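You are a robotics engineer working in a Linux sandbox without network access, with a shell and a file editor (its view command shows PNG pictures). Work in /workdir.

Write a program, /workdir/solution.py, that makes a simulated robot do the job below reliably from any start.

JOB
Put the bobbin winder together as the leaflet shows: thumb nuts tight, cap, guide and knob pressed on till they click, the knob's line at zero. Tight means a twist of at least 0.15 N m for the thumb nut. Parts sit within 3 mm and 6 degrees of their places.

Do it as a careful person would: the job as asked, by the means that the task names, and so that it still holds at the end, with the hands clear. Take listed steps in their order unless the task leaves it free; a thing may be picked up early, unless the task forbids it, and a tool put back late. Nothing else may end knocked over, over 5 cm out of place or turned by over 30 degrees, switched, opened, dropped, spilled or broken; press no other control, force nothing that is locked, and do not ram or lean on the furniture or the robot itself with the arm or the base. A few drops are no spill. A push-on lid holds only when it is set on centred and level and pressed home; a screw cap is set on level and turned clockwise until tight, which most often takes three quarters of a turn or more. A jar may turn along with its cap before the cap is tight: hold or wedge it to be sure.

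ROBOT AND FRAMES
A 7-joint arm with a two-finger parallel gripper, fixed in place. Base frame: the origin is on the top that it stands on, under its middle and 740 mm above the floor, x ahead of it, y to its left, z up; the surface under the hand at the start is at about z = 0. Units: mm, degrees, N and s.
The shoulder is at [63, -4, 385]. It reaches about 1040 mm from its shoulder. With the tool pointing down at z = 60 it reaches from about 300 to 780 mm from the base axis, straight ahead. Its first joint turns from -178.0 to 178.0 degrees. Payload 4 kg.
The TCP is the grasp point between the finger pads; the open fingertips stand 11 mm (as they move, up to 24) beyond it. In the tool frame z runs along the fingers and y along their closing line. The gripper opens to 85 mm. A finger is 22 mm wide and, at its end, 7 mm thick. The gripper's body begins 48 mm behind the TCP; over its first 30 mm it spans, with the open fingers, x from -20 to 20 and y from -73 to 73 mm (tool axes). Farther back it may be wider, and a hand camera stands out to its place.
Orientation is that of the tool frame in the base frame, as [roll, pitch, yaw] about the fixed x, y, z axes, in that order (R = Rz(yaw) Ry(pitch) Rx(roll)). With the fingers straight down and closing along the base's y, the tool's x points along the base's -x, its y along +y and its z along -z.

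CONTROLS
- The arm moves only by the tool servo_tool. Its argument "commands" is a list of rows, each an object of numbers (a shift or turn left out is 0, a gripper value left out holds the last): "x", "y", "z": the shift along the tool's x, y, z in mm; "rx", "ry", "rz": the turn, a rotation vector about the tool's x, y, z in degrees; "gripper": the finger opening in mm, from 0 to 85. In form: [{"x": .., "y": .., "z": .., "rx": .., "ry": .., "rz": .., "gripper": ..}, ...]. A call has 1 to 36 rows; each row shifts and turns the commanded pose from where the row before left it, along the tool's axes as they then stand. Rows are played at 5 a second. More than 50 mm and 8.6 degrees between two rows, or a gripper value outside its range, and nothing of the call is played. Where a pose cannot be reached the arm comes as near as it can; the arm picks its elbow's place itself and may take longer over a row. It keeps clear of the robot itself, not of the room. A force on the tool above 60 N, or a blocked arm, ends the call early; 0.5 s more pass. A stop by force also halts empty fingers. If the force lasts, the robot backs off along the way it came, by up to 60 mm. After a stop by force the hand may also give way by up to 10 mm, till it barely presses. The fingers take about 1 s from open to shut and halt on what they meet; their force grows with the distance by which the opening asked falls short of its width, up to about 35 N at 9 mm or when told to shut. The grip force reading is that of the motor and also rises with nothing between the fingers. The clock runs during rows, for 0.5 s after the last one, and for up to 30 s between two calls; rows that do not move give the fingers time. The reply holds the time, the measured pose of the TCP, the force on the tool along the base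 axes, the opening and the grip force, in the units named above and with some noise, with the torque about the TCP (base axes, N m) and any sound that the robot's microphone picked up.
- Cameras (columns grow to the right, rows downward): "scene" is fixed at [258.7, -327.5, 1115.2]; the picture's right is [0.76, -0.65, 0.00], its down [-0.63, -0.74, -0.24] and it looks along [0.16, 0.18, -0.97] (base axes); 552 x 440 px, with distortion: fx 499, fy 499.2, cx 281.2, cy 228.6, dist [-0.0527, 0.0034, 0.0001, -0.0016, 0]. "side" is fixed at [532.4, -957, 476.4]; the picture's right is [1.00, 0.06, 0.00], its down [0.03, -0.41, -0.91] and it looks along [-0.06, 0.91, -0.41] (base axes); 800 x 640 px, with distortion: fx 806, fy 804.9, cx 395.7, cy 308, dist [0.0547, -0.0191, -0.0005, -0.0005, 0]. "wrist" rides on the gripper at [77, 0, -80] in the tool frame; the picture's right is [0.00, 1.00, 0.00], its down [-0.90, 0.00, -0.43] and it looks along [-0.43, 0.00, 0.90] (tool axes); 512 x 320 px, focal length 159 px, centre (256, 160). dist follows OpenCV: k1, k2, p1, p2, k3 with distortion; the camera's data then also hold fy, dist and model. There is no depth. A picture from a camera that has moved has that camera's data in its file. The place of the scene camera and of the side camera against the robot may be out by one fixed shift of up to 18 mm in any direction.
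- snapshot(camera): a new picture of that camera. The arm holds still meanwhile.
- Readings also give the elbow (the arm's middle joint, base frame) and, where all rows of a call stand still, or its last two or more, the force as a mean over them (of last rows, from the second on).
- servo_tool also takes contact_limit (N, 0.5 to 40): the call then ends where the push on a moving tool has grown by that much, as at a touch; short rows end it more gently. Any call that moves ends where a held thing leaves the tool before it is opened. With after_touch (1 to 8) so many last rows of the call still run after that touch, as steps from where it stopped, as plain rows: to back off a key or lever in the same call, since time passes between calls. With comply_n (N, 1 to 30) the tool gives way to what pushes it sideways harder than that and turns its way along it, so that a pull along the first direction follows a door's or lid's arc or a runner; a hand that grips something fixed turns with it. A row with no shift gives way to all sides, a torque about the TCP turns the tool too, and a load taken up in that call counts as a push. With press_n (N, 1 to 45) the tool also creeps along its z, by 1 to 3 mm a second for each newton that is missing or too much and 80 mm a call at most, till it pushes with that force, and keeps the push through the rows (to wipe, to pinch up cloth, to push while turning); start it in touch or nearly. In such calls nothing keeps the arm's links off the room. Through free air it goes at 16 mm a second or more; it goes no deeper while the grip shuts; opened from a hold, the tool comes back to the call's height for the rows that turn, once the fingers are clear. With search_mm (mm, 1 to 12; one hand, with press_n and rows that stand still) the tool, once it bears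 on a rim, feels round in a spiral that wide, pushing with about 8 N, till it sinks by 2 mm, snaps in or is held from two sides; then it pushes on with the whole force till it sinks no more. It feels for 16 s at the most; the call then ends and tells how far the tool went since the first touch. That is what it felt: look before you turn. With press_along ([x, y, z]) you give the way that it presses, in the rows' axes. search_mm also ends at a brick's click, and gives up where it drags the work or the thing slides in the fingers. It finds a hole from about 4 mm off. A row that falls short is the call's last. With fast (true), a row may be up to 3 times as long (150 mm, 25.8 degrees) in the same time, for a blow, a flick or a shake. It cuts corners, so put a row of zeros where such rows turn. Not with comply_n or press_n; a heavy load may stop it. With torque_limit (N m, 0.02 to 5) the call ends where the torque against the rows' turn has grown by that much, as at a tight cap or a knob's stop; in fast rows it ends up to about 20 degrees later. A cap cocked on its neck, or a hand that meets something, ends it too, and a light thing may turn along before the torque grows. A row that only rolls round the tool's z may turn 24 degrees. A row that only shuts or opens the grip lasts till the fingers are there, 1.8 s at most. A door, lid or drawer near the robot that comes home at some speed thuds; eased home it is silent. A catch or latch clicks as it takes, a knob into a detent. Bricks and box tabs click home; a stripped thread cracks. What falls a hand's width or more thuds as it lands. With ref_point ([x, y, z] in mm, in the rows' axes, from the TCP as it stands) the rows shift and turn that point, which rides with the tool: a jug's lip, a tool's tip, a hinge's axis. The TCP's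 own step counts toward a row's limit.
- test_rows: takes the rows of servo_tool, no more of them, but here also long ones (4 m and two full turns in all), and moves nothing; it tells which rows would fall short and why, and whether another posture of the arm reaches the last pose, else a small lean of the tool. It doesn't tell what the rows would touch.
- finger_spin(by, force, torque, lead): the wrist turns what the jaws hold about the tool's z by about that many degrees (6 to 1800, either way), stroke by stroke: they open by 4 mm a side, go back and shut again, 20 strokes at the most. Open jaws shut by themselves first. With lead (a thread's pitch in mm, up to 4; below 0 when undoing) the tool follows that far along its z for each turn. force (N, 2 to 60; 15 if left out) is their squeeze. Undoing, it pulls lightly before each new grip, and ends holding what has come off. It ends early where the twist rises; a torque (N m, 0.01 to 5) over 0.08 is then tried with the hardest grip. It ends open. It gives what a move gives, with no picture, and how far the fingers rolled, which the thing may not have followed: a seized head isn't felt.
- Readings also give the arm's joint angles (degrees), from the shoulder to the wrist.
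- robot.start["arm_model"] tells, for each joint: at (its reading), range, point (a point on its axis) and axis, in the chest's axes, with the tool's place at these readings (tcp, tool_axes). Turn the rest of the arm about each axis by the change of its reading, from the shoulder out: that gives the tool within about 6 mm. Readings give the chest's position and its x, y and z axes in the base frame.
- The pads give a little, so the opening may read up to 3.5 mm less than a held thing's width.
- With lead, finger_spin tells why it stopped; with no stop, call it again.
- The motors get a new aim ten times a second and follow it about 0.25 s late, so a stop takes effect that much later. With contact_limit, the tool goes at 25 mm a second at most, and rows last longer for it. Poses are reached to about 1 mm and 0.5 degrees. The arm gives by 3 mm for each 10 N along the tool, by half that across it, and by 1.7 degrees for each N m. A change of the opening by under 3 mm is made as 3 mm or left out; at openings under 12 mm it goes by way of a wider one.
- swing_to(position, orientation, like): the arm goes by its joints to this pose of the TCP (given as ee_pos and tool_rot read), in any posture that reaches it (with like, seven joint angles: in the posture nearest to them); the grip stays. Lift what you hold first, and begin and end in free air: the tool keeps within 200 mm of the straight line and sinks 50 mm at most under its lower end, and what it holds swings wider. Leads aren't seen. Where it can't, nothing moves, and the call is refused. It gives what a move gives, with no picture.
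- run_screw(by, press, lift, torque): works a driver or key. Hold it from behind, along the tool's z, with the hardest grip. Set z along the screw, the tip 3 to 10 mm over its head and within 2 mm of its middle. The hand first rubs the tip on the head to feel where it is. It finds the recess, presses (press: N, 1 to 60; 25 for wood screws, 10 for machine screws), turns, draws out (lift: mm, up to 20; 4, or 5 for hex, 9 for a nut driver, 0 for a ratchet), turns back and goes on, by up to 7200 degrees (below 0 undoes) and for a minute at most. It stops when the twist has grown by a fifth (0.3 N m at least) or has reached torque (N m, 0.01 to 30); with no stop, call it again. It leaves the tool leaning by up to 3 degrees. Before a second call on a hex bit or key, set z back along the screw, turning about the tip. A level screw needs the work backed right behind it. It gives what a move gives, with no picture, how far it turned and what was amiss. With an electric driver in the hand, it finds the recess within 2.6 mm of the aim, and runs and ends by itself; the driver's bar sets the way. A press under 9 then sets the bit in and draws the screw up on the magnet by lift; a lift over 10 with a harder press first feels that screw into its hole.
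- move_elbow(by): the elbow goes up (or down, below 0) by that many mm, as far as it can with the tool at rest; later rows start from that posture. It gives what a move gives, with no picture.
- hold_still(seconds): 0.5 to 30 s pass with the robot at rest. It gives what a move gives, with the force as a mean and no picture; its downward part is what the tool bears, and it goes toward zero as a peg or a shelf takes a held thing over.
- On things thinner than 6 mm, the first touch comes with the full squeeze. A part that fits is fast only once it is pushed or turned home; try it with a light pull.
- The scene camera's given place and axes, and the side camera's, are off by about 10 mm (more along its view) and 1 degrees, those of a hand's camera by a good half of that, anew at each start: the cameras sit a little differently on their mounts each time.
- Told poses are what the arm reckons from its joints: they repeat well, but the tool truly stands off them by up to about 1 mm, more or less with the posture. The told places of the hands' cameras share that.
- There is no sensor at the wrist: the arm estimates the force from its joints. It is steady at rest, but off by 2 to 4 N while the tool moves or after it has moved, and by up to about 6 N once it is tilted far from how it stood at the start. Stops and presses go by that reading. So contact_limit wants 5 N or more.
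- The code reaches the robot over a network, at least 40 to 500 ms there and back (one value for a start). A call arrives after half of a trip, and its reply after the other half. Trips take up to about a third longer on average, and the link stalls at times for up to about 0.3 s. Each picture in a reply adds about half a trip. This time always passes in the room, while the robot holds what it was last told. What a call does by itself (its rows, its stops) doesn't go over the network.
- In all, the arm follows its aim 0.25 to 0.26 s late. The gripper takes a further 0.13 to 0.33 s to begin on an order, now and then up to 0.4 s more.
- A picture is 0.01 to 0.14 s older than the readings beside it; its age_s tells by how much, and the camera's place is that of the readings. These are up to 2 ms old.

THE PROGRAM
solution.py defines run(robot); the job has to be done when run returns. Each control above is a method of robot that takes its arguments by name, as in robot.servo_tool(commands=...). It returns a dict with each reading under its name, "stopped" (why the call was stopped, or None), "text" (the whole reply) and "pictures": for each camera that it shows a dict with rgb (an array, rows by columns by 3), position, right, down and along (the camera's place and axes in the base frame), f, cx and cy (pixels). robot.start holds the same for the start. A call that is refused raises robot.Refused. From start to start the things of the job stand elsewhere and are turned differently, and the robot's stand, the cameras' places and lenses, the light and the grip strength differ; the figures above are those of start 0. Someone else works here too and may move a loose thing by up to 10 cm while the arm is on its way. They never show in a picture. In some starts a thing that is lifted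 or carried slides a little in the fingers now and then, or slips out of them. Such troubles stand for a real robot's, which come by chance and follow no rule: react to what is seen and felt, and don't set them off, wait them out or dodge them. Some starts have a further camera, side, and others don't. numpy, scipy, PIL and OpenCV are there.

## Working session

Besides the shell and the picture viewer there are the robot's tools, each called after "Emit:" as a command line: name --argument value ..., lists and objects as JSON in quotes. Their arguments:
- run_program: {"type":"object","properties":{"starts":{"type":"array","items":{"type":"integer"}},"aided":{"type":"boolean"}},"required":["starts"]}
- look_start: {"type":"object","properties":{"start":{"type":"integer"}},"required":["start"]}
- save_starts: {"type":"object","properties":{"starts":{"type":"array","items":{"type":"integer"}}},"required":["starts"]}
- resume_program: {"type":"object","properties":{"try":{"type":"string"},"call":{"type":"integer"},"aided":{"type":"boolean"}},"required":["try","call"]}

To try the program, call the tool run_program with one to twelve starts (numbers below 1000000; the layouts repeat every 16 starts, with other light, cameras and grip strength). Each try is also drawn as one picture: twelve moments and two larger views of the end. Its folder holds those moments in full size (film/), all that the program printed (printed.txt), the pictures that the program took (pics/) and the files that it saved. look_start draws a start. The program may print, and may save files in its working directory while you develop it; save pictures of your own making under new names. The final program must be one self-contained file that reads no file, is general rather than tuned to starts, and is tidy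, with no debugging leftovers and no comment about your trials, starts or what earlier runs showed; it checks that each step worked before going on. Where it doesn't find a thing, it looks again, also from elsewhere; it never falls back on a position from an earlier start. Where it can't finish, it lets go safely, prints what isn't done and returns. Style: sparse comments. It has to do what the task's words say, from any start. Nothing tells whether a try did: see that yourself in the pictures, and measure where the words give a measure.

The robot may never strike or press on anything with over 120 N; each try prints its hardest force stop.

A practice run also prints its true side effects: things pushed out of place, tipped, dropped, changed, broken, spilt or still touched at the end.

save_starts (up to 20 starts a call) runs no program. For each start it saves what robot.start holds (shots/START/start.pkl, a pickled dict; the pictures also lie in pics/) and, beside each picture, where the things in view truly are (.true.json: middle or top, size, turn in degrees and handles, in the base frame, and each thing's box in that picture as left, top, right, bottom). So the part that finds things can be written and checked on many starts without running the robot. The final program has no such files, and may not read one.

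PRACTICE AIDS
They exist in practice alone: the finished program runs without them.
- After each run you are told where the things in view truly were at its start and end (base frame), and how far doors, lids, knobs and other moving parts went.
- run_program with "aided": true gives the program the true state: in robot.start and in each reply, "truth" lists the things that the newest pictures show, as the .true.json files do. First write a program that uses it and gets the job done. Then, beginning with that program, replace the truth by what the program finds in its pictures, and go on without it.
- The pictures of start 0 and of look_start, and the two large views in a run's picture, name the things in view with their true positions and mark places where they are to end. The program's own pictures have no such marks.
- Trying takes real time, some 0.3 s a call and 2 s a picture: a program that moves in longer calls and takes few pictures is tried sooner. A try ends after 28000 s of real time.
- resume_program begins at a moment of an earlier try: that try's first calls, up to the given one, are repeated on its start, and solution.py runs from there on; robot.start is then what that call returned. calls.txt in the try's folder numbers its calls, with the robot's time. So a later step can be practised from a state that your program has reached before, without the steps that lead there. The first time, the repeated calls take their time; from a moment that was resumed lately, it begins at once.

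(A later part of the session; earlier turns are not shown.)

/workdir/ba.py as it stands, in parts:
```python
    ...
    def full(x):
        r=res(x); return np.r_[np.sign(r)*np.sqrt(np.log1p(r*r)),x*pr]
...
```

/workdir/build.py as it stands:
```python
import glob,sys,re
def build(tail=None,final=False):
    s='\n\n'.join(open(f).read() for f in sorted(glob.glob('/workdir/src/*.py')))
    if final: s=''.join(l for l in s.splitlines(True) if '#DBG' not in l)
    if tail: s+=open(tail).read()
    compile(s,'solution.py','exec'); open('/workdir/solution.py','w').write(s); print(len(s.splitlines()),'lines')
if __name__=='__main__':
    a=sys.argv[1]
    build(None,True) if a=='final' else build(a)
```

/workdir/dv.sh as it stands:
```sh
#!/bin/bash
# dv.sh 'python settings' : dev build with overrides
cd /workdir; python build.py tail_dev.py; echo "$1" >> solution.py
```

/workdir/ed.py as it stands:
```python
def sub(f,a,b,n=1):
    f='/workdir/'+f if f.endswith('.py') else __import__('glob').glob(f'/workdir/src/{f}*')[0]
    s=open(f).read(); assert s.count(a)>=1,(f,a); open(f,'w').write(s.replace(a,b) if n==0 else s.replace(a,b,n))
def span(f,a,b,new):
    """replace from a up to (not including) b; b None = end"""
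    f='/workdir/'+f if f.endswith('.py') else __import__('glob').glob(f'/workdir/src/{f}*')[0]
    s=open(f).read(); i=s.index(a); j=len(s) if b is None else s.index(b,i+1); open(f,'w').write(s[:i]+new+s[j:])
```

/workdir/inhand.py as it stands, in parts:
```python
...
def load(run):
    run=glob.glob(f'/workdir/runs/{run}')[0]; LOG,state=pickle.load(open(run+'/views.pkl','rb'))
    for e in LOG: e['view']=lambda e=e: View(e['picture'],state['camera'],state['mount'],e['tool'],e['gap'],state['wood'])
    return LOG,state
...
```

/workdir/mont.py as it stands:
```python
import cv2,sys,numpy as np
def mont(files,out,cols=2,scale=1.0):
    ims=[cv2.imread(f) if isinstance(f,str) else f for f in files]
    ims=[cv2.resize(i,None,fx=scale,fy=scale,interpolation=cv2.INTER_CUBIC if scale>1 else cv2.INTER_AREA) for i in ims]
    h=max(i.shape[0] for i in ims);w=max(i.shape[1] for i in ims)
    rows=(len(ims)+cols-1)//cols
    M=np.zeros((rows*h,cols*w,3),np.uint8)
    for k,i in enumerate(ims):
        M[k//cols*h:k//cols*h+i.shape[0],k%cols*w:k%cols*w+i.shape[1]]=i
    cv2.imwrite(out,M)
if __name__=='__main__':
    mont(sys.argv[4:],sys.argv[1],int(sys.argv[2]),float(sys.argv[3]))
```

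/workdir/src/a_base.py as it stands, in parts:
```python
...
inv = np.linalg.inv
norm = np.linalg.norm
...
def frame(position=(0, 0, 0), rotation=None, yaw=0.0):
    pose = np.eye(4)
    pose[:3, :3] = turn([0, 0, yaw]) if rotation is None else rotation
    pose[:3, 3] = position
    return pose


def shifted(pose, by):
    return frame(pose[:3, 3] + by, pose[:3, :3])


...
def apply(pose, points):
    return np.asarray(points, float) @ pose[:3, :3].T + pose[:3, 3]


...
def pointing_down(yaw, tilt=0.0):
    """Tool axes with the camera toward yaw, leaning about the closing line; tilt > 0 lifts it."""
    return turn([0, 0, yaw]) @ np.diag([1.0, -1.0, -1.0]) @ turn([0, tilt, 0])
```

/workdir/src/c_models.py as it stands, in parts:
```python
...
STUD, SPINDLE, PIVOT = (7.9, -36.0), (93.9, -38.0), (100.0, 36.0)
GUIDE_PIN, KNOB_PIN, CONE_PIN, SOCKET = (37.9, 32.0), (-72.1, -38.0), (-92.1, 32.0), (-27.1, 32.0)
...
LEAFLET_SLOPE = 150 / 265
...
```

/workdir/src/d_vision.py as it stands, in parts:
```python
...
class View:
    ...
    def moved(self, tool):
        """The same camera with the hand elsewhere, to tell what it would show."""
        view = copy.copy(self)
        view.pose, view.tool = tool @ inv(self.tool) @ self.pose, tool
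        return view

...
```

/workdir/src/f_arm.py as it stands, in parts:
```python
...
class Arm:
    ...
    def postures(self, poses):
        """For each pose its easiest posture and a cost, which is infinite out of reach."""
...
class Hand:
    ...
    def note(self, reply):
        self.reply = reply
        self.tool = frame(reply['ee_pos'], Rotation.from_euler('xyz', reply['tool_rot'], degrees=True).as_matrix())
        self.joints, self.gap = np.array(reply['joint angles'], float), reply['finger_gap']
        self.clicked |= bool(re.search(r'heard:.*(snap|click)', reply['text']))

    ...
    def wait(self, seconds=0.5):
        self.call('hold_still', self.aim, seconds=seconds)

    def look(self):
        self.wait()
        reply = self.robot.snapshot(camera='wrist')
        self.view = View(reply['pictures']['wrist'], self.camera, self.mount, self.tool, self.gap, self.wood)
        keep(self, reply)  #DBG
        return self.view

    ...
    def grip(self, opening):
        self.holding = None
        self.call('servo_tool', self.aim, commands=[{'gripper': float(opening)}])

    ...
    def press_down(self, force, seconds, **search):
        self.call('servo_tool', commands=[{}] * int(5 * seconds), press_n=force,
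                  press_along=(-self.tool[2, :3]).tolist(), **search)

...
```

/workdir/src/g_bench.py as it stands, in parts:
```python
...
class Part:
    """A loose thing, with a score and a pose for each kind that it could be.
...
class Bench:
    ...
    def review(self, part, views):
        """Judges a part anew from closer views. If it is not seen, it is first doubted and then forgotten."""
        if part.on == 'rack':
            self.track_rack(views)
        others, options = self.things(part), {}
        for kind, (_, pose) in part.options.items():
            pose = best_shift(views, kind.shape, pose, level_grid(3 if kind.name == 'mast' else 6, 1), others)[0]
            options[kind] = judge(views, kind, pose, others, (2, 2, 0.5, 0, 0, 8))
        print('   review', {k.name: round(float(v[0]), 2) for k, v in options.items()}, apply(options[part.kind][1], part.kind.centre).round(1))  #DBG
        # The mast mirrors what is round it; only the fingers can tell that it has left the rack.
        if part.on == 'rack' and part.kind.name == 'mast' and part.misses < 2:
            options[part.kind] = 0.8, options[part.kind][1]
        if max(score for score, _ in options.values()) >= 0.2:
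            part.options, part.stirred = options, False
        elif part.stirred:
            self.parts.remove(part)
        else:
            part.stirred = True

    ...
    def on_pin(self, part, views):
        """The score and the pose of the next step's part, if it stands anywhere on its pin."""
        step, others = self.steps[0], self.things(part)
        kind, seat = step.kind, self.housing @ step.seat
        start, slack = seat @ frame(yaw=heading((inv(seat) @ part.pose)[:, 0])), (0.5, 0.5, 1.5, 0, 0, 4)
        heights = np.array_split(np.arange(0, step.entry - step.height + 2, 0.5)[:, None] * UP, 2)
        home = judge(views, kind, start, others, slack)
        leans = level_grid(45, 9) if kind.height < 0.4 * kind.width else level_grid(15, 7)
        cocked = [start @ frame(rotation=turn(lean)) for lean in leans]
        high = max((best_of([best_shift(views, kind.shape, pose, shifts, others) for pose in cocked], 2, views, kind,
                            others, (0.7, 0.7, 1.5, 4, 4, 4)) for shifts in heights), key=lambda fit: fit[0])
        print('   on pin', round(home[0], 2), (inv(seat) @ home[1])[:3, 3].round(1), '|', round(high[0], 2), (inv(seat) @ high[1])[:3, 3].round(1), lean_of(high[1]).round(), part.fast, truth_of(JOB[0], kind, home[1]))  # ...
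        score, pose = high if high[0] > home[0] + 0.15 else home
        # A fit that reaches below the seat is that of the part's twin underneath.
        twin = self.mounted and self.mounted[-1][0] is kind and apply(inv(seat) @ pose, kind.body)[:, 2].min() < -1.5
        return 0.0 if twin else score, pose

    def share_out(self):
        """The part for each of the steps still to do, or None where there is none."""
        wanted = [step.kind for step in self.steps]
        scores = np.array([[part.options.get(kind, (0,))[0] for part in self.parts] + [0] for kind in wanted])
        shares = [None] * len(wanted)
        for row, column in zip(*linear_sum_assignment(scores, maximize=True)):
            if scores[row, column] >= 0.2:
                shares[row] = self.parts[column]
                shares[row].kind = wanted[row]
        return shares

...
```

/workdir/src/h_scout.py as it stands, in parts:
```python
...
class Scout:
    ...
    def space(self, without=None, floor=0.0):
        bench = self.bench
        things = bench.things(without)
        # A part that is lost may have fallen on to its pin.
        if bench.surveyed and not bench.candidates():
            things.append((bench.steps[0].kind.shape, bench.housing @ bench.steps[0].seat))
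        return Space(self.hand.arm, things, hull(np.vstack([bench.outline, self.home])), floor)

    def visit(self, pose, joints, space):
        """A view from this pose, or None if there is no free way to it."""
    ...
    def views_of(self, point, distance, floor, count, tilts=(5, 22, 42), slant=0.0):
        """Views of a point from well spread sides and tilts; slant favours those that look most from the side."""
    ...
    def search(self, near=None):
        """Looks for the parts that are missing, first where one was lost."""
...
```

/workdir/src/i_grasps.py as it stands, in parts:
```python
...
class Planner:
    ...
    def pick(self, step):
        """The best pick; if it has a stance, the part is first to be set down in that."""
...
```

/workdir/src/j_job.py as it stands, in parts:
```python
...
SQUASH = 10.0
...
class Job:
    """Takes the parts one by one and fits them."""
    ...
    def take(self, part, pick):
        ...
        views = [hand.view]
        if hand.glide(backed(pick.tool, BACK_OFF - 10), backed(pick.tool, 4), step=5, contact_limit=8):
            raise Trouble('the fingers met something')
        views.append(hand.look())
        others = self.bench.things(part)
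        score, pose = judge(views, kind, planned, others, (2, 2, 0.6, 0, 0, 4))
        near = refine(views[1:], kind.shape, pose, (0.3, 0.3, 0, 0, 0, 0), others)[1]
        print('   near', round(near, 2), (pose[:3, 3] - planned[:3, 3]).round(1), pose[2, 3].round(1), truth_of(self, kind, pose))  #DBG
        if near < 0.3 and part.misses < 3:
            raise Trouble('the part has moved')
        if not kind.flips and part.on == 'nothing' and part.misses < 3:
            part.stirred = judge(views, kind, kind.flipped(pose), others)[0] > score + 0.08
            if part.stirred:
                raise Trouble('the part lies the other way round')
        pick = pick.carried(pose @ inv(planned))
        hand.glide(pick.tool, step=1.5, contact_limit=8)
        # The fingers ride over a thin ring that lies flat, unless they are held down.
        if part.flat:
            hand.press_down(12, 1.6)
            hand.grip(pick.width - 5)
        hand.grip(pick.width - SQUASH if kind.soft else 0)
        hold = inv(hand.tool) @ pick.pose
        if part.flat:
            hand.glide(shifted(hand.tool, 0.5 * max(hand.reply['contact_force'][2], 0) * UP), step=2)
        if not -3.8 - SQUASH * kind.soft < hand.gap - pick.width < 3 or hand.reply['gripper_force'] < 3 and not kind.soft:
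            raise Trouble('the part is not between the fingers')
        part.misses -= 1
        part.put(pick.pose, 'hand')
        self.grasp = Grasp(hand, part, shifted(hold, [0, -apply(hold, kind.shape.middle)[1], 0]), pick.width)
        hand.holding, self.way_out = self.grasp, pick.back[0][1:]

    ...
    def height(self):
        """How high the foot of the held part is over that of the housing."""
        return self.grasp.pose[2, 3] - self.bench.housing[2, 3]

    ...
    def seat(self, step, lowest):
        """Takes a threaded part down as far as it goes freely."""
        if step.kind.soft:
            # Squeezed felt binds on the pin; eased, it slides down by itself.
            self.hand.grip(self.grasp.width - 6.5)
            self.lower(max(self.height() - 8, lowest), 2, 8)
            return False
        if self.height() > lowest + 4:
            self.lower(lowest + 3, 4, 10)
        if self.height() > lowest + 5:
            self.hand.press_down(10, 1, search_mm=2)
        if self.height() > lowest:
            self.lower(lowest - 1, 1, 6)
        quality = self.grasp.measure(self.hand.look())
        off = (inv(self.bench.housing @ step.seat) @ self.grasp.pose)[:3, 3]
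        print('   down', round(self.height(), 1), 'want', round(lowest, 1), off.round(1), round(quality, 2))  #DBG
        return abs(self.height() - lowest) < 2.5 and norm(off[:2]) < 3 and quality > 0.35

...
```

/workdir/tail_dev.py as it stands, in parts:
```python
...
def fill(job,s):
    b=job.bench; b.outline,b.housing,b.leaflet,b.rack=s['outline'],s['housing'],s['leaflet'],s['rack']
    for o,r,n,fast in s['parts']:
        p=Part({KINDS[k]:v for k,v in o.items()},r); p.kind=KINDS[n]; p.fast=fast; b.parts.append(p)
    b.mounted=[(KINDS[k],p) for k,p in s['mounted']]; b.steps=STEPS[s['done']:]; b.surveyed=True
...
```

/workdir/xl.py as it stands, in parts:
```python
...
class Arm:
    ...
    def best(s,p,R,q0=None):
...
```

```bash
cd /workdir && cat > e8.py <<'EOF'
from ed import *
sub('j',"return abs(self.height() - lowest) < 2.5 and norm(off[:2]) < 3 and quality > 0.35","return step.height - 2.5 < self.height() < lowest + 2.5 and norm(off[:2]) < 3 and quality > 0.35")
sub('g',"""        twin = self.mounted and self.mounted[-1][0] is kind and apply(inv(seat) @ pose, kind.body)[:, 2].min() < -1.5
        return 0.0 if twin else score, pose
""","""        twin = self.mounted and self.mounted[-1][0] is kind and apply(inv(seat) @ pose, kind.body)[:, 2].min() < -2.5
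        return 0.0 if twin and not part.fast else score, pose
""")
sub('g',"""        scores = np.array([[part.options.get(kind, (0,))[0] for part in self.parts] + [0] for kind in wanted])
        shares = [None] * len(wanted)
        for row, column in zip(*linear_sum_assignment(scores, maximize=True)):
            if scores[row, column] >= 0.2:
""","""        scores = np.array([[part.options.get(kind, (0,))[0] for part in self.parts] + [0] for kind in wanted])
        merits = np.where(scores > np.maximum(0.6 * scores.max(0), 0.2), scores - 0.19, 0) ** 2
        shares = [None] * len(wanted)
        for row, column in zip(*linear_sum_assignment(merits, maximize=True)):
            if merits[row, column]:
""")
sub('j',"""        if near < 0.3 and part.misses < 3:
""","""        if near < 0.3 and (part.misses < 3 or Part(part.options).kind is not kind):
            part.stirred = part.on == 'nothing'
""")
sub('j',"""        if part.flat:
            hand.press_down(12, 1.6)
            hand.grip(pick.width - 5)
        hand.grip(pick.width - SQUASH if kind.soft else 0)
""","""        if part.flat:
            hand.press_down(12, 1.6)
        if part.flat or kind.soft:
            hand.grip(pick.width - 5)
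        hand.grip(pick.width - SQUASH if kind.soft else 0)
        if kind.soft:
            hand.wait(1.5)
""")
EOF
python e8.py && ./dv.sh 'TRIES=24' && grep -n "bobbin t" -A8 runs/027_start102/log.txt | grep -v track | cut -c1-140 | head -40
```

```text
2400 lines
143:bobbin t 1060.8 nothing [ 441. -271.    5.] lean 0.0 tilt 0.0 cost 0.1 
144-   review {'spring': 0.14, 'collar': 0.35, 'bobbin': 0.8, 'knob': 0.14, 'pad': 0.2} [ 440.4 -270.7    5.3]
145-   near 0.21 [-0.  -0.  -0.2] -0.3 
146-   TROUBLE 1071.7 the part has moved
147:bobbin t 1076.3 nothing [ 440. -271.    5.] lean 0.0 tilt 0.0 cost 0.1 
148-   review {'spring': 0.01, 'collar': 0.01, 'bobbin': 0.02, 'knob': 0.01, 'pad': 0.0} [ 433.5 -273.     5.3]
149-   gone bobbin [ 440. -271.    5.]
150:bobbin t 1088.6 nothing [ 93. 291.  13.] lean 90.0 tilt 30.0 cost 5.6 stage
151-   review {'spring': 0.08, 'collar': 0.01, 'bobbin': 0.28, 'guide': 0.04, 'knob': 0.03, 'pad': 0.05} [ 91.6 285.2  12.8]
152-   near 0.18 [-0.  -0.2  0. ] 12.9 
153-   TROUBLE 1115.5 the part has moved
154-   leaning 0.0 75
155-   settled 0.0 False False 3
156-   TROUBLE 1138.4 it is not where it was seen
157-   new bobbin 0.85 [ 521. -316.    5.] 0.0
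158-   settled 0.79 (array([ 520., -316.,    6.]), np.float64(0.0))  3
159:bobbin t 1183.4 nothing [ 520. -316.    6.] lean 0.0 tilt 0.0 cost 0.0 
160-   review {'bobbin': 0.79, 'guide': 0.06, 'knob': 0.19, 'pad': 0.04} [ 520.3 -315.9    5.5]
161-   near 0.87 [0.1 0.1 0.1] 0.1 
162-   measure 0.69 [ 0.   0.3  0.1 -0. ] | 0.69 [-0.   0.3  0.3 -0. ]  
163-   measure 0.94 [-0.2  0.1 -0.1 -0.1] | 0.93 [-0.   0.2 -0.3 -0.6]  
165-   measure 0.77 [-0.1  0.1 -0.1 -0. ] | 0.74 [ 0.   0.2 -0.3 -0. ]  
167-   enter 0.0  -6.1 off [-0.1  0.2] F [0.3, 0.9, 1.6]
```

```bash
cd /workdir && grep -h "settled" runs/02[0-7]*/log.txt | awk '$2<0.5' | sed -E 's/np.float64//; s/array//' | sort -k2 | cut -c1-120 | tail -32
```

```text
   settled 0.0 False 3
   settled 0.0 False 3
   settled 0.0 False 3
   settled 0.0 False False 1
   settled 0.0 False False 3
   settled 0.0 False False 3
   settled 0.0 False False 3
   settled 0.01  3
   settled 0.01  3
   settled 0.01 (([375., 437.,   1.]), (0.0)) T[-11.7  26.1   5.4] tilt 0/0 2
   settled 0.02  3
   settled 0.02  3
   settled 0.02 (([ 217., -436.,   14.]), (0.0))  3
   settled 0.03 (([329., 480.,   1.]), (0.0))  2
   settled 0.05 (([363., 439.,   2.]), (0.0)) T[ 8.6  7.6 -5. ] tilt 0/0 2
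   settled 0.08  3
   settled 0.08 (([ 581., -183.,   81.]), (90.0))  3
   settled 0.12 (([-34., 267.,  27.]), (90.0))  1
   settled 0.17 (([418.,  34.,  14.]), (0.0)) T[-1.5  5.1  5. ] tilt 49/0 3
   settled 0.29  3
   settled 0.32 (([ 223., -194.,   55.]), (0.0))  3
   settled 0.32 (([ 224., -190.,   55.]), (0.0))  3
   settled 0.39  3
   settled 0.46  1
   settled 0.48 T[ 1.5 -0.4 -6.2] tilt 98/85 3
   settled 0.48 T[-0.2  1.2 -0.1] tilt 0/0 3
   settled 0.48 T[-0.9  0.3 -0. ] tilt 94/94 3
   settled 0.48 T[-3.6 21.7 -2. ] tilt 98/83 3
   settled 0.49  1
   settled 0.49  1
   settled 0.49 T[ 0.6 -0.8 -0.8] tilt 180/180 3
   settled 0.49 T[-2.2  0.2  1. ] tilt 0/0 3
```

```bash
cd /workdir && python - <<'EOF'
from ed import *
sub('g',"np.maximum(0.6 * scores.max(0), 0.2), scores - 0.19, 0)","np.maximum(0.6 * scores.max(0), 0.29), scores - 0.2, 0)")
sub('g',"if max(score for score, _ in options.values()) >= 0.2:","if max(score for score, _ in options.values()) >= 0.3:")
EOF
./dv.sh 'TRIES=24'; grep -h "review" runs/02[0-7]*/log.txt | python -c "
import sys,re
L=[(max(eval(re.search(r'\{.*\}',l)[0]).values()),l.strip()) for l in sys.stdin]
print(len(L)); [print(l[:130]) for s,l in sorted(L) if 0.15<s<0.42 and 'mast' not in l]"
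```

```text
2400 lines
1183
review {'washer': 0.21, 'lever': 0.07} [405.4  36.3  10.3]
review {'washer': 0.24, 'lever': 0.1} [409.9  32.6  10.2]
review {'disc': 0.27} [365.  426.9   1.3]
review {'spring': 0.08, 'collar': 0.01, 'bobbin': 0.28, 'guide': 0.04, 'knob': 0.03, 'pad': 0.05} [ 91.6 285.2  12.8]
review {'nut': 0.37, 'holder': 0.26} [495.9  54.8   5.1]
review {'spring': 0.15, 'collar': 0.17, 'bobbin': 0.2, 'guide': 0.37, 'knob': 0.07, 'pad': 0.08} [ 745.9 -384.9    7.5]
review {'knob': 0.41, 'pad': 0.2} [357.5  45.9   7.6]
```

Emit:
run_program --starts '[108,109,110,111,112,113,114,115]'

```text
start 108: the program ran to its end; ended at 1676 s after 795 calls; force stops 0; side effects: none; picture: runs/028_start108/film.png
truly, at the start (base frame, mm): winder housing middle [438.0, -64.0, 58.0], turned 71.0 degrees; tension base middle [446.0, 364.0, 5.0], turned -159.0 degrees; felt washer middle [251.0, 294.0, 26.0], turned -45.0 degrees; tension disc middle [208.0, 336.0, 26.0], turned -45.0 degrees; tension disc middle [293.0, 251.0, 26.0], turned -45.0 degrees; felt washer middle [336.0, 209.0, 26.0], turned -45.0 degrees; tension spring middle [188.0, 195.0, 8.0], turned -97.0 degrees; stop lever middle [626.0, -135.0, 5.0], turned -99.0 degrees; drive collar middle [585.0, -382.0, 5.0], turned 91.0 degrees; empty bobbin middle [324.0, -259.0, 6.0], turned 9.0 degrees; felt pad middle [240.0, 54.0, 5.0], turned -41.0 degrees; cone holder middle [83.0, 379.0, 21.0], turned 146.0 degrees; quilting thread cone middle [278.0, 478.0, 50.0], turned -75.0 degrees; square mast middle [173.0, 371.0, 89.0], turned -45.0 degrees; eyelet bar middle [724.0, -211.0, 14.0], turned -9.0 degrees; thumb nut middle [130.0, 297.0, 7.0], turned 25.0 degrees
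truly, at the end (base frame, mm): winder housing middle [437.0, -64.0, 58.0], turned 71.0 degrees; tension base middle [474.0, -69.0, 59.0], turned 91.0 degrees; felt washer middle [474.0, -68.0, 74.0], turned -108.0 degrees; tension disc middle [474.0, -68.0, 71.0], turned -48.0 degrees; tension disc middle [474.0, -69.0, 68.0], turned -94.0 degrees; felt washer middle [474.0, -69.0, 65.0], turned -79.0 degrees; tension spring middle [474.0, -68.0, 84.0], turned -162.0 degrees; stop lever middle [456.0, 35.0, 69.0], turned -19.0 degrees; drive collar middle [505.0, 12.0, 59.0], turned 87.0 degrees; empty bobbin middle [504.0, 13.0, 70.0], turned 50.0 degrees; felt pad middle [377.0, -140.0, 59.0], turned -169.0 degrees; cone holder middle [377.0, -140.0, 84.0], turned 157.0 degrees; quilting thread cone middle [377.0, -140.0, 113.0], turned -169.0 degrees; square mast middle [398.0, -79.0, 129.0], turned -109.0 degrees; eyelet bar middle [398.0, -79.0, 198.0], turned -109.0 degrees; thumb nut middle [474.0, -68.0, 99.0], turned 99.0 degrees
left 0 cpu 53

start 109: the program ran to its end; ended at 1664 s after 827 calls; force stops 0; side effects: none; picture: runs/028_start109/film.png
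truly, at the start (base frame, mm): winder housing middle [177.0, -438.0, 58.0], turned 8.0 degrees; tension base middle [561.0, -40.0, 5.0], turned -108.0 degrees; felt washer middle [375.0, 34.0, 26.0], turned -88.0 degrees; tension disc middle [373.0, 94.0, 26.0], turned -88.0 degrees; tension disc middle [377.0, -25.0, 26.0], turned -88.0 degrees; felt washer middle [379.0, -85.0, 26.0], turned -88.0 degrees; tension spring middle [79.0, -317.0, 8.0], turned -160.0 degrees; stop lever middle [222.0, -560.0, 5.0], turned -165.0 degrees; drive collar middle [321.0, -255.0, 5.0], turned -82.0 degrees; empty bobbin middle [145.0, -580.0, 6.0], turned -130.0 degrees; felt pad middle [248.0, -245.0, 5.0], turned 125.0 degrees; cone holder middle [266.0, 207.0, 21.0], turned 56.0 degrees; quilting thread cone middle [456.0, 163.0, 50.0], turned -176.0 degrees; square mast middle [371.0, 144.0, 89.0], turned -88.0 degrees; eyelet bar middle [431.0, -526.0, 14.0], turned 94.0 degrees; thumb nut middle [403.0, -185.0, 7.0], turned 34.0 degrees
truly, at the end (base frame, mm): winder housing middle [177.0, -438.0, 58.0], turned 8.0 degrees; tension base middle [191.0, -473.0, 59.0], turned 95.0 degrees; felt washer middle [191.0, -472.0, 74.0], turned -157.0 degrees; tension disc middle [190.0, -473.0, 71.0], turned -127.0 degrees; tension disc middle [191.0, -473.0, 68.0], turned -164.0 degrees; felt washer middle [191.0, -473.0, 65.0], turned -145.0 degrees; stop lever middle [273.0, -408.0, 69.0], turned -82.0 degrees; drive collar middle [275.0, -461.0, 59.0], turned -107.0 degrees; empty bobbin middle [275.0, -461.0, 70.0], turned 98.0 degrees; felt pad middle [81.0, -420.0, 59.0], turned 14.0 degrees; cone holder middle [82.0, -420.0, 84.0], turned 64.0 degrees; quilting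 thread cone middle [82.0, -419.0, 113.0], turned 162.0 degrees; square mast middle [146.0, -410.0, 129.0], turned -82.0 degrees; eyelet bar middle [146.0, -410.0, 198.0], turned -171.0 degrees; thumb nut middle [190.0, -472.0, 99.0], turned -41.0 degrees; thumb nut middle [271.0, -387.0, 81.0], turned -150.0 degrees
left 0 cpu 59

start 110: the program ran to its end; ended at 1910 s after 858 calls; force stops 0; side effects: none; picture: runs/028_start110/film.png
truly, at the start (base frame, mm): winder housing middle [520.0, -115.0, 58.0], turned 125.0 degrees; tension base middle [186.0, 164.0, 5.0], turned 138.0 degrees; felt washer middle [322.0, 223.0, 26.0], turned -45.0 degrees; tension disc middle [279.0, 265.0, 26.0], turned -45.0 degrees; tension disc middle [364.0, 180.0, 26.0], turned -45.0 degrees; felt washer middle [407.0, 138.0, 26.0], turned -45.0 degrees; tension spring middle [205.0, 238.0, 8.0], turned 69.0 degrees; stop lever middle [351.0, -212.0, 5.0], turned 81.0 degrees; drive collar middle [336.0, -126.0, 5.0], turned -148.0 degrees; empty bobbin middle [458.0, -304.0, 6.0], turned -90.0 degrees; felt pad middle [377.0, 304.0, 5.0], turned -84.0 degrees; cone holder middle [344.0, 1.0, 21.0], turned -177.0 degrees; quilting thread cone middle [464.0, 357.0, 50.0], turned -113.0 degrees; square mast middle [244.0, 301.0, 89.0], turned -45.0 degrees; eyelet bar middle [768.0, -256.0, 14.0], turned -40.0 degrees; thumb nut middle [224.0, 3.0, 7.0], turned 52.0 degrees
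truly, at the end (base frame, mm): winder housing middle [520.0, -115.0, 58.0], turned 125.0 degrees; tension base middle [545.0, -88.0, 59.0], turned -52.0 degrees; felt washer middle [545.0, -88.0, 74.0], turned -100.0 degrees; tension disc middle [544.0, -88.0, 71.0], turned -56.0 degrees; tension disc middle [544.0, -88.0, 68.0], turned -86.0 degrees; felt washer middle [544.0, -88.0, 65.0], turned -71.0 degrees; tension spring middle [545.0, -87.0, 84.0], turned 59.0 degrees; stop lever middle [451.0, -42.0, 69.0], turned 35.0 degrees; drive collar middle [497.0, -16.0, 59.0], turned -112.0 degrees; empty bobbin middle [497.0, -16.0, 70.0], turned -40.0 degrees; felt pad middle [546.0, -209.0, 59.0], turned -26.0 degrees; cone holder middle [546.0, -208.0, 84.0], turned 158.0 degrees; quilting thread cone middle [546.0, -209.0, 113.0], turned 43.0 degrees; square mast middle [509.0, -155.0, 129.0], turned 35.0 degrees; eyelet bar middle [509.0, -155.0, 198.0], turned -55.0 degrees; thumb nut middle [433.0, -53.0, 81.0], turned 6.0 degrees
left 0 cpu 69

start 111: the program ran to its end; ended at 1776 s after 790 calls; force stops 0; side effects: none; picture: runs/028_start111/film.png
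truly, at the start (base frame, mm): winder housing middle [156.0, -243.0, 58.0], turned -178.0 degrees; tension base middle [340.0, -305.0, 5.0], turned 85.0 degrees; felt washer middle [368.0, 62.0, 26.0], turned -89.0 degrees; tension disc middle [367.0, 122.0, 26.0], turned -89.0 degrees; tension disc middle [369.0, 2.0, 26.0], turned -89.0 degrees; felt washer middle [370.0, -58.0, 26.0], turned -89.0 degrees; tension spring middle [466.0, -38.0, 8.0], turned 87.0 degrees; stop lever middle [382.0, -455.0, 5.0], turned 59.0 degrees; drive collar middle [216.0, -409.0, 5.0], turned 28.0 degrees; empty bobbin middle [40.0, -479.0, 6.0], turned 52.0 degrees; felt pad middle [360.0, -200.0, 5.0], turned 115.0 degrees; cone holder middle [219.0, -103.0, 21.0], turned -27.0 degrees; quilting thread cone middle [277.0, 130.0, 50.0], turned -93.0 degrees; square mast middle [367.0, 172.0, 89.0], turned -89.0 degrees; eyelet bar middle [401.0, -663.0, 14.0], turned -18.0 degrees; thumb nut middle [285.0, -48.0, 7.0], turned 88.0 degrees
truly, at the end (base frame, mm): winder housing middle [156.0, -243.0, 58.0], turned -178.0 degrees; tension base middle [147.0, -208.0, 59.0], turned 59.0 degrees; felt washer middle [147.0, -208.0, 74.0], turned -178.0 degrees; tension disc middle [147.0, -208.0, 71.0], turned -118.0 degrees; tension disc middle [147.0, -208.0, 68.0], turned -163.0 degrees; felt washer middle [147.0, -208.0, 65.0], turned -140.0 degrees; tension spring middle [147.0, -207.0, 84.0], turned -5.0 degrees; stop lever middle [57.0, -262.0, 69.0], turned 92.0 degrees; drive collar middle [60.0, -210.0, 59.0], turned 17.0 degrees; empty bobbin middle [60.0, -210.0, 70.0], turned 54.0 degrees; felt pad middle [249.0, -272.0, 59.0], turned 125.0 degrees; cone holder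 middle [250.0, -272.0, 84.0], turned -70.0 degrees; quilting thread cone middle [250.0, -272.0, 113.0], turned -135.0 degrees; square mast middle [184.0, -274.0, 129.0], turned 93.0 degrees; eyelet bar middle [184.0, -275.0, 198.0], turned 3.0 degrees; thumb nut middle [57.0, -283.0, 81.0], turned -3.0 degrees
left 0 cpu 53

start 112: the program ran to its end; ended at 2066 s after 841 calls; force stops 0; side effects: none; picture: runs/028_start112/film.png
truly, at the start (base frame, mm): winder housing middle [469.0, -42.0, 58.0], turned -60.0 degrees; tension base middle [259.0, 50.0, 5.0], turned 10.0 degrees; felt washer middle [308.0, 298.0, 26.0], turned -48.0 degrees; tension disc middle [268.0, 343.0, 26.0], turned -48.0 degrees; tension disc middle [348.0, 254.0, 26.0], turned -48.0 degrees; felt washer middle [388.0, 210.0, 26.0], turned -48.0 degrees; tension spring middle [93.0, 229.0, 8.0], turned -38.0 degrees; stop lever middle [390.0, -186.0, 5.0], turned 74.0 degrees; drive collar middle [645.0, -422.0, 5.0], turned 98.0 degrees; empty bobbin middle [566.0, -261.0, 6.0], turned -62.0 degrees; felt pad middle [216.0, -55.0, 5.0], turned -105.0 degrees; cone holder middle [227.0, 459.0, 21.0], turned -94.0 degrees; quilting thread cone middle [195.0, 274.0, 50.0], turned 43.0 degrees; square mast middle [234.0, 380.0, 89.0], turned -48.0 degrees; eyelet bar middle [643.0, -13.0, 14.0], turned -55.0 degrees; thumb nut middle [237.0, 193.0, 7.0], turned 100.0 degrees
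truly, at the end (base frame, mm): winder housing middle [469.0, -42.0, 58.0], turned -60.0 degrees; tension base middle [443.0, -67.0, 59.0], turned -34.0 degrees; felt washer middle [442.0, -67.0, 74.0], turned -120.0 degrees; tension disc middle [442.0, -67.0, 71.0], turned -60.0 degrees; tension disc middle [443.0, -68.0, 68.0], turned -107.0 degrees; felt washer middle [442.0, -67.0, 65.0], turned -92.0 degrees; tension spring middle [443.0, -67.0, 84.0], turned -92.0 degrees; stop lever middle [533.0, -122.0, 69.0], turned -150.0 degrees; drive collar middle [484.0, -143.0, 59.0], turned -6.0 degrees; empty bobbin middle [483.0, -142.0, 70.0], turned -166.0 degrees; felt pad middle [451.0, 53.0, 59.0], turned -46.0 degrees; cone holder middle [451.0, 53.0, 84.0], turned -82.0 degrees; quilting thread cone middle [452.0, 52.0, 113.0], turned -58.0 degrees; square mast middle [483.0, -3.0, 129.0], turned 120.0 degrees; eyelet bar middle [483.0, -3.0, 198.0], turned -60.0 degrees; thumb nut middle [442.0, -67.0, 99.0], turned 5.0 degrees
left 0 cpu 82

start 113: the program ran to its end; ended at 1863 s after 811 calls; force stops 0; side effects: none; picture: runs/028_start113/film.png
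truly, at the start (base frame, mm): winder housing middle [527.0, -38.0, 58.0], turned 132.0 degrees; tension base middle [325.0, -24.0, 5.0], turned -119.0 degrees; felt washer middle [298.0, 211.0, 26.0], turned -42.0 degrees; tension disc middle [254.0, 251.0, 26.0], turned -42.0 degrees; tension disc middle [342.0, 170.0, 26.0], turned -42.0 degrees; felt washer middle [387.0, 130.0, 26.0], turned -42.0 degrees; tension spring middle [334.0, 347.0, 8.0], turned -126.0 degrees; stop lever middle [445.0, -131.0, 5.0], turned 179.0 degrees; drive collar middle [672.0, -326.0, 5.0], turned 165.0 degrees; empty bobbin middle [532.0, -237.0, 6.0], turned 66.0 degrees; felt pad middle [303.0, -208.0, 5.0], turned 139.0 degrees; cone holder middle [357.0, -73.0, 21.0], turned 126.0 degrees; quilting thread cone middle [177.0, 388.0, 50.0], turned 175.0 degrees; square mast middle [217.0, 285.0, 89.0], turned -42.0 degrees; eyelet bar middle [517.0, -454.0, 14.0], turned 49.0 degrees; thumb nut middle [292.0, 67.0, 7.0], turned -7.0 degrees
truly, at the end (base frame, mm): winder housing middle [527.0, -38.0, 58.0], turned 132.0 degrees; tension base middle [549.0, -8.0, 59.0], turned -94.0 degrees; felt washer middle [549.0, -8.0, 74.0], turned -93.0 degrees; tension disc middle [549.0, -8.0, 71.0], turned -49.0 degrees; tension disc middle [549.0, -8.0, 68.0], turned -79.0 degrees; felt washer middle [549.0, -8.0, 65.0], turned -64.0 degrees; tension spring middle [549.0, -8.0, 84.0], turned 138.0 degrees; stop lever middle [449.0, 26.0, 69.0], turned 41.0 degrees; drive collar middle [493.0, 57.0, 59.0], turned -4.0 degrees; empty bobbin middle [493.0, 58.0, 70.0], turned -179.0 degrees; felt pad middle [564.0, -128.0, 59.0], turned 164.0 degrees; cone holder middle [565.0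, -128.0, 84.0], turned 122.0 degrees; quilting thread cone middle [564.0, -128.0, 113.0], turned 171.0 degrees; square mast middle [521.0, -79.0, 129.0], turned -49.0 degrees; eyelet bar middle [521.0, -79.0, 198.0], turned 131.0 degrees; thumb nut middle [549.0, -8.0, 99.0], turned -67.0 degrees
left 0 cpu 58

start 114: the program ran to its end; ended at 1637 s after 742 calls; force stops 0; side effects: none; picture: runs/028_start114/film.png
truly, at the start (base frame, mm): winder housing middle [413.0, -109.0, 58.0], turned -42.0 degrees; tension base middle [243.0, -172.0, 5.0], turned 176.0 degrees; felt washer middle [312.0, 186.0, 26.0], turned -42.0 degrees; tension disc middle [267.0, 226.0, 26.0], turned -42.0 degrees; tension disc middle [357.0, 146.0, 26.0], turned -42.0 degrees; felt washer middle [401.0, 106.0, 26.0], turned -42.0 degrees; tension spring middle [315.0, -277.0, 8.0], turned 100.0 degrees; stop lever middle [774.0, -360.0, 5.0], turned 69.0 degrees; drive collar middle [639.0, -101.0, 5.0], turned -43.0 degrees; empty bobbin middle [419.0, -305.0, 6.0], turned 6.0 degrees; felt pad middle [519.0, -15.0, 5.0], turned 137.0 degrees; cone holder middle [434.0, 52.0, 21.0], turned 119.0 degrees; quilting thread cone middle [107.0, 333.0, 50.0], turned -90.0 degrees; square mast middle [230.0, 259.0, 89.0], turned -42.0 degrees; eyelet bar middle [798.0, -189.0, 14.0], turned 114.0 degrees; thumb nut middle [294.0, 41.0, 7.0], turned -74.0 degrees
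truly, at the end (base frame, mm): winder housing middle [413.0, -109.0, 58.0], turned -42.0 degrees; tension base middle [395.0, -141.0, 59.0], turned -166.0 degrees; felt washer middle [395.0, -141.0, 74.0], turned -103.0 degrees; tension disc middle [394.0, -141.0, 71.0], turned -72.0 degrees; tension disc middle [395.0, -141.0, 68.0], turned -103.0 degrees; felt washer middle [395.0, -140.0, 65.0], turned -88.0 degrees; tension spring middle [395.0, -141.0, 84.0], turned 118.0 degrees; stop lever middle [498.0, -164.0, 69.0], turned -136.0 degrees; drive collar middle [457.0, -201.0, 59.0], turned 49.0 degrees; empty bobbin middle [457.0, -201.0, 70.0], turned 77.0 degrees; felt pad middle [367.0, -24.0, 59.0], turned 121.0 degrees; cone holder middle [366.0, -24.0, 84.0], turned 107.0 degrees; quilting thread cone middle [367.0, -23.0, 113.0], turned -88.0 degrees; square mast middle [415.0, -67.0, 129.0], turned -132.0 degrees; eyelet bar middle [415.0, -67.0, 198.0], turned -42.0 degrees; thumb nut middle [511.0, -150.0, 81.0], turned 22.0 degrees
left 0 cpu 45

start 115: the program ran to its end; ended at 1443 s after 709 calls; force stops 0; side effects: none; picture: runs/028_start115/film.png
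truly, at the start (base frame, mm): winder housing middle [450.0, -81.0, 58.0], turned -46.0 degrees; tension base middle [273.0, -126.0, 5.0], turned 160.0 degrees; felt washer middle [327.0, 220.0, 26.0], turned -47.0 degrees; tension disc middle [287.0, 264.0, 26.0], turned -47.0 degrees; tension disc middle [368.0, 176.0, 26.0], turned -47.0 degrees; felt washer middle [409.0, 132.0, 26.0], turned -47.0 degrees; tension spring middle [457.0, 283.0, 8.0], turned -120.0 degrees; stop lever middle [528.0, 88.0, 5.0], turned -27.0 degrees; drive collar middle [737.0, -209.0, 5.0], turned 125.0 degrees; empty bobbin middle [673.0, -345.0, 6.0], turned -50.0 degrees; felt pad middle [356.0, -233.0, 5.0], turned -74.0 degrees; cone holder middle [527.0, 7.0, 21.0], turned -136.0 degrees; quilting thread cone middle [225.0, 405.0, 50.0], turned 169.0 degrees; square mast middle [253.0, 301.0, 89.0], turned -47.0 degrees; eyelet bar middle [851.0, -150.0, 14.0], turned 180.0 degrees; thumb nut middle [234.0, 29.0, 7.0], turned -82.0 degrees
truly, at the end (base frame, mm): winder housing middle [450.0, -81.0, 58.0], turned -46.0 degrees; tension base middle [429.0, -111.0, 59.0], turned 175.0 degrees; felt washer middle [430.0, -112.0, 74.0], turned -106.0 degrees; tension disc middle [430.0, -112.0, 71.0], turned -62.0 degrees; tension disc middle [429.0, -112.0, 68.0], turned -93.0 degrees; felt washer middle [429.0, -111.0, 65.0], turned -95.0 degrees; tension spring middle [429.0, -111.0, 84.0], turned 117.0 degrees; stop lever middle [530.0, -143.0, 69.0], turned -136.0 degrees; drive collar middle [488.0, -175.0, 59.0], turned 2.0 degrees; empty bobbin middle [488.0, -175.0, 70.0], turned -156.0 degrees; felt pad middle [409.0, 8.0, 59.0], turned -47.0 degrees; cone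 holder middle [410.0, 8.0, 84.0], turned -138.0 degrees; quilting thread cone middle [411.0, 8.0, 113.0], turned -117.0 degrees; square mast middle [455.0, -39.0, 129.0], turned 133.0 degrees; eyelet bar middle [455.0, -39.0, 198.0], turned 133.0 degrees; thumb nut middle [430.0, -111.0, 99.0], turned -160.0 degrees
left 0 cpu 39
```

```bash
cd /workdir && for r in runs/028_*; do echo "== $r $(grep -E 'TROUBLE|END' $r/log.txt | cut -c11-60 | tr '\n' ';')"; done; ls v | head -80; for r in runs/028_start11[45]; do grep -E "press|spun" $r/log.txt | cut -c1-200; done
```

```text
== runs/028_start108  1364.7 the part slipped out of the fingers;
== runs/028_start109  869.4 the part has moved;
== runs/028_start110  426.4 the part has moved; 1414.9 the part slipped out of the fingers; 1462.9 the part does not come away; 1464.5 the part slipped out of the fingers; 1534.3 the part does not come away; 1621.2 the part is not between the fingers;
== runs/028_start111 
== runs/028_start112  497.1 the part has moved; 515.1 it is not where it was seen; 548.2 the part has moved; 568.0 the part has moved; 1645.2 the part slipped out of the fingers;
== runs/028_start113  460.9 the part has moved;
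== runs/028_start114 
== runs/028_start115 
a.png
b.png
c.png
scene.png
show.png
wrist.png
   spun None [ 394. -141.  118.] ['fingers rolled: 890.0']
   spun None [ 394.6 -141.2  115.9] ['fingers rolled: 720.0']
   spun None [ 394.2 -140.6  114.6] ['fingers rolled: 634.0']
   spun the twist at the wrist rose to the torque asked for [ 394.  -140.7  114.5] ['fingers rolled: 2.0']
   press 20 True 72.3
   spun None [ 510.9 -149.5   98.2] ['fingers rolled: 900.0']
   spun None [ 510.7 -149.7   97.5] ['fingers rolled: 870.0']
   spun the twist at the wrist rose to the torque asked for [ 510.1 -149.2   97.4] ['fingers rolled: 399.0']
   press 20 True 53.6
   press 20 True 52.1
   spun None [ 430.1 -111.4  122.1] ['fingers rolled: 900.0']
   spun None [ 430.1 -111.7  119.8] ['fingers rolled: 780.0']
   spun the twist at the wrist rose to the torque asked for [ 430.1 -111.3  118.8] ['fingers rolled: 508.0']
   press 20 True 74.7
   spun None [ 546.1 -128.4  105.5] ['fingers rolled: 860.0']
   spun None [ 545.7 -127.9  103.2] ['fingers rolled: 720.0']
   spun the twist at the wrist rose to the torque asked for [ 545.5 -128.1  101.2] ['fingers rolled: 604.0']
   press 20 False 55.5
   press 30 True 54.6
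   press 20 False 57.1
   press 30 True 56.3
```

```bash
cd /workdir && ls runs/028_start115 runs/028_start115/film | head -60 | tr '\n' ' '; ls runs/028_start115/pics | wc -l; ls runs | head -20 | tr '\n' ' '; ls pics shots | head -30 | tr '\n' ' '; cat show.py; sed -n 1,30p runs/028_start115/calls.txt | cut -c1-200
```

```text
runs/028_start115: calls.txt film film.png log.txt pics printed.txt solution.py state_00179.3.pkl state_00230.6.pkl state_00267.8.pkl state_00306.5.pkl state_00352.9.pkl state_00391.2.pkl state_00434.4.pkl state_00469.8.pkl state_00668.9.pkl state_00715.1.pkl state_00759.9.pkl state_00803.2.pkl state_00845.5.pkl state_00884.0.pkl state_01093.9.pkl state_01140.3.pkl state_01212.0.pkl state_01267.3.pkl state_01309.7.pkl state_01357.2.pkl state_01400.4.pkl trace.txt views.pkl  runs/028_start115/film: 00_0s.png 01_46s.png 02_99s.png 03_145s.png 04_211s.png 05_297s.png 06_369s.png 07_547s.png 08_816s.png 09_1089s.png 10_1277s.png 11_1443s.png 320
002_start7 004_start0 005_start0 006_start0 007_start0 008_start1 008_start10 008_start11 008_start12 008_start2 008_start3 008_start4 008_start5 008_start6 008_start7 008_start8 008_start9 009_start0 009_start7 010_start1 pics:  shots: 0 1 10 1000 11 12 13 14 15 16 17 18 19 2 20 21 22 23 24 25 26 27 28 29 3 30 31 """python show.py RUN t0 t1 [scale] [cols] [crop]: montage of wrist pictures of a run between two times"""
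import sys,pickle,glob,numpy as np,cv2
run=glob.glob(f'/workdir/runs/{sys.argv[1]}')[0]; LOG,state=pickle.load(open(run+'/views.pkl','rb'))
t0,t1=float(sys.argv[2]),float(sys.argv[3]); sc=float(sys.argv[4]) if len(sys.argv)>4 else 1; cols=int(sys.argv[5]) if len(sys.argv)>5 else 3
crop=int(sys.argv[6]) if len(sys.argv)>6 else 0
ims=[]
for e in LOG:
    if t0<=e['time']<=t1:
        im=np.asarray(e['picture']['rgb'])[...,2::-1].copy()
        if crop: im=im[max(0,195-crop):195+crop,256-crop:256+crop]
        im=cv2.resize(im,None,fx=sc,fy=sc,interpolation=cv2.INTER_CUBIC)
        cv2.putText(im,f"{e['time']:.0f} g{e['gap']:.0f}",(3,14),0,.5,(0,255,255),1); ims.append(im)
while len(ims)%cols: ims.append(ims[0]*0)
cv2.imwrite('/workdir/v/show.png',np.vstack([np.hstack(ims[i:i+cols]) for i in range(0,len(ims),cols)])); print(len(ims))
1 1.3 s servo_tool
2 2.8 s swing_to
3 5.2 s swing_to
4 7.6 s swing_to
5 8.7 s hold_still
6 8.7 s snapshot
7 11.9 s swing_to
8 13.0 s hold_still
9 13.1 s snapshot
10 24.3 s swing_to
11 25.6 s swing_to
12 26.7 s hold_still
13 26.8 s snapshot
14 28.2 s swing_to
15 34.1 s swing_to
16 35.1 s hold_still
17 35.2 s snapshot
18 38.8 s swing_to
19 39.8 s hold_still
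20 39.9 s snapshot
21 45.8 s swing_to
22 46.9 s hold_still
23 46.9 s snapshot
24 49.7 s swing_to
25 52.6 s swing_to
26 53.6 s hold_still
27 53.7 s snapshot
28 56.7 s swing_to
29 59.7 s swing_to
30 60.8 s hold_still
```

```bash
cd /workdir && tail -3 runs/028_start115/calls.txt && cat > x_check.py <<'EOF'

def run(robot):
    s=pickle.load(open('/workdir/runs/'+open('/workdir/resume.txt').read().strip()+'/views.pkl','rb'))[1]
    class R: start=s['start']
    job=Job(R); h,b=job.hand,job.bench; h.robot=robot; h.note(robot.start); h.aim=h.tool; h.mount=s['mount']; job.start0=s['start']; fill(job,s); JOB.append(job)
    b.surveyed=False; h.grip(85); h.look(); out=[]
    for at,z in ((KNOB_PIN,65),(STUD,80),(SPINDLE,70),(GUIDE_PIN,65)):
        out+=[('w',v.rgb,v.pose) for v in job.scout.views_of(apply(b.housing,[*at,z]),150,15,3,(-28,-12,5,22,38))]
    n=b.leaflet[:3,:3]@np.array([0,-265,150.])/norm([265,150])
    for x in (-140,0,140):
        for z in (60,135,210):
            p=apply(b.leaflet,[x,z*LEAFLET_SLOPE,z]); best=[]
            for d in (135,160,190):
                for yaw,tilt in itertools.product(range(0,360,15),range(-80,81,10)):
                    pose=frame(rotation=pointing_down(yaw,tilt)); v=h.view.moved(pose)
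                    c=-v.pose[:3,2]@n
                    if c>0.85: best.append((d/c**2,shifted(pose,p-apply(v.pose,[0,-0.3*d,d]))))
            best.sort(key=lambda e:e[0]); poses=[e[1] for e in best]; J,C=h.arm.postures(poses); space=job.scout.space()
            for pose,q,c in zip(poses,J,C):
                if c<4:
                    v=job.scout.visit(pose,q,space)
                    if v: out.append(('l',v.rgb,v.pose,v.covered)); break
    pickle.dump((out,b.leaflet,b.housing),open('check.pkl','wb'))
EOF
echo 028_start115 > resume.txt; ./dv.sh "$(cat x_check.py)"
```

```text
707 1439.3 s snapshot
708 1440.3 s servo_tool
709 1443.2 s servo_tool
2400 lines
```

Emit:
resume_program --try "028_start115" --call 709

```text
start 115: the program ran to its end; ended at 1538 s after 48 calls; force stops 0; side effects: none; picture: runs/029_start115/film.png
truly, at the start (base frame, mm): winder housing middle [450.0, -81.0, 58.0], turned -46.0 degrees; tension base middle [273.0, -126.0, 5.0], turned 160.0 degrees; felt washer middle [327.0, 220.0, 26.0], turned -47.0 degrees; tension disc middle [287.0, 264.0, 26.0], turned -47.0 degrees; tension disc middle [368.0, 176.0, 26.0], turned -47.0 degrees; felt washer middle [409.0, 132.0, 26.0], turned -47.0 degrees; tension spring middle [457.0, 283.0, 8.0], turned -120.0 degrees; stop lever middle [528.0, 88.0, 5.0], turned -27.0 degrees; drive collar middle [737.0, -209.0, 5.0], turned 125.0 degrees; empty bobbin middle [673.0, -345.0, 6.0], turned -50.0 degrees; felt pad middle [356.0, -233.0, 5.0], turned -74.0 degrees; cone holder middle [527.0, 7.0, 21.0], turned -136.0 degrees; quilting thread cone middle [225.0, 405.0, 50.0], turned 169.0 degrees; square mast middle [253.0, 301.0, 89.0], turned -47.0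 degrees; eyelet bar middle [851.0, -150.0, 14.0], turned 180.0 degrees; thumb nut middle [234.0, 29.0, 7.0], turned -82.0 degrees
truly, at the end (base frame, mm): winder housing middle [450.0, -81.0, 58.0], turned -46.0 degrees; tension base middle [429.0, -111.0, 59.0], turned 175.0 degrees; felt washer middle [430.0, -112.0, 74.0], turned -106.0 degrees; tension disc middle [430.0, -112.0, 71.0], turned -62.0 degrees; tension disc middle [429.0, -112.0, 68.0], turned -93.0 degrees; felt washer middle [429.0, -111.0, 65.0], turned -95.0 degrees; tension spring middle [429.0, -111.0, 84.0], turned 117.0 degrees; stop lever middle [530.0, -143.0, 69.0], turned -136.0 degrees; drive collar middle [488.0, -175.0, 59.0], turned 2.0 degrees; empty bobbin middle [488.0, -175.0, 70.0], turned -156.0 degrees; felt pad middle [409.0, 8.0, 59.0], turned -47.0 degrees; cone holder middle [410.0, 8.0, 84.0], turned -138.0 degrees; quilting thread cone middle [411.0, 8.0, 113.0], turned -117.0 degrees; square mast middle [455.0, -39.0, 129.0], turned 133.0 degrees; eyelet bar middle [455.0, -39.0, 198.0], turned 133.0 degrees; thumb nut middle [430.0, -111.0, 99.0], turned -160.0 degrees
```

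```bash
cd /workdir && cat > t39.py <<'EOF'
from dev import *
out,leaf,hous=pickle.load(open('runs/029_start115/check.pkl','rb'))
W=[o for o in out if o[0]=='w']; L=[o for o in out if o[0]=='l']; print(len(W),len(L))
def proj(pose,P):
    l=(P-pose[:3,3])@pose[:3,:3]; return (l[...,:2]/np.maximum(l[...,2:],1)*159+[255.5,159.5]).astype(np.float32),l[...,2]
# leaflet
u,v=np.meshgrid(np.arange(-212,212,0.3),np.arange(305,0,-0.3)); z=v*265/np.hypot(265,150)
P=apply(leaf,np.stack([u,z*LEAFLET_SLOPE+1.5,z],-1)); best=np.full(u.shape,1e9); img=np.zeros(u.shape+(3,),np.float32)
for _,rgb,pose,cov in L:
    px,d=proj(pose,P); ok=(px[...,0]>2)&(px[...,0]<509)&(px[...,1]>2)&(px[...,1]<317)&(cv2.remap(cov.astype(np.uint8),px,None,0)==0)
    d=np.where(ok,norm(P-pose[:3,3],axis=-1),1e10); m=d<best; best[m]=d[m]; img[m]=cv2.remap(rgb,px,None,cv2.INTER_CUBIC)[m]
cv2.imwrite('v/a.png',np.clip(img[...,::-1]*255/np.percentile(img,98),0,255))
ims=[cv2.resize(o[1][60:220,176:336,::-1],None,fx=2.2,fy=2.2,interpolation=cv2.INTER_CUBIC) for o in W]
while len(ims)%4: ims.append(ims[0]*0)
cv2.imwrite('v/b.png',np.vstack([np.hstack(ims[i:i+4]) for i in range(0,len(ims),4)]))
EOF
python t39.py
```

```text
4 9[ WARN:0@1.443] global loadsave.cpp:1063 imwrite_ Unsupported depth image for selected encoder is fallbacked to CV_8U.
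```

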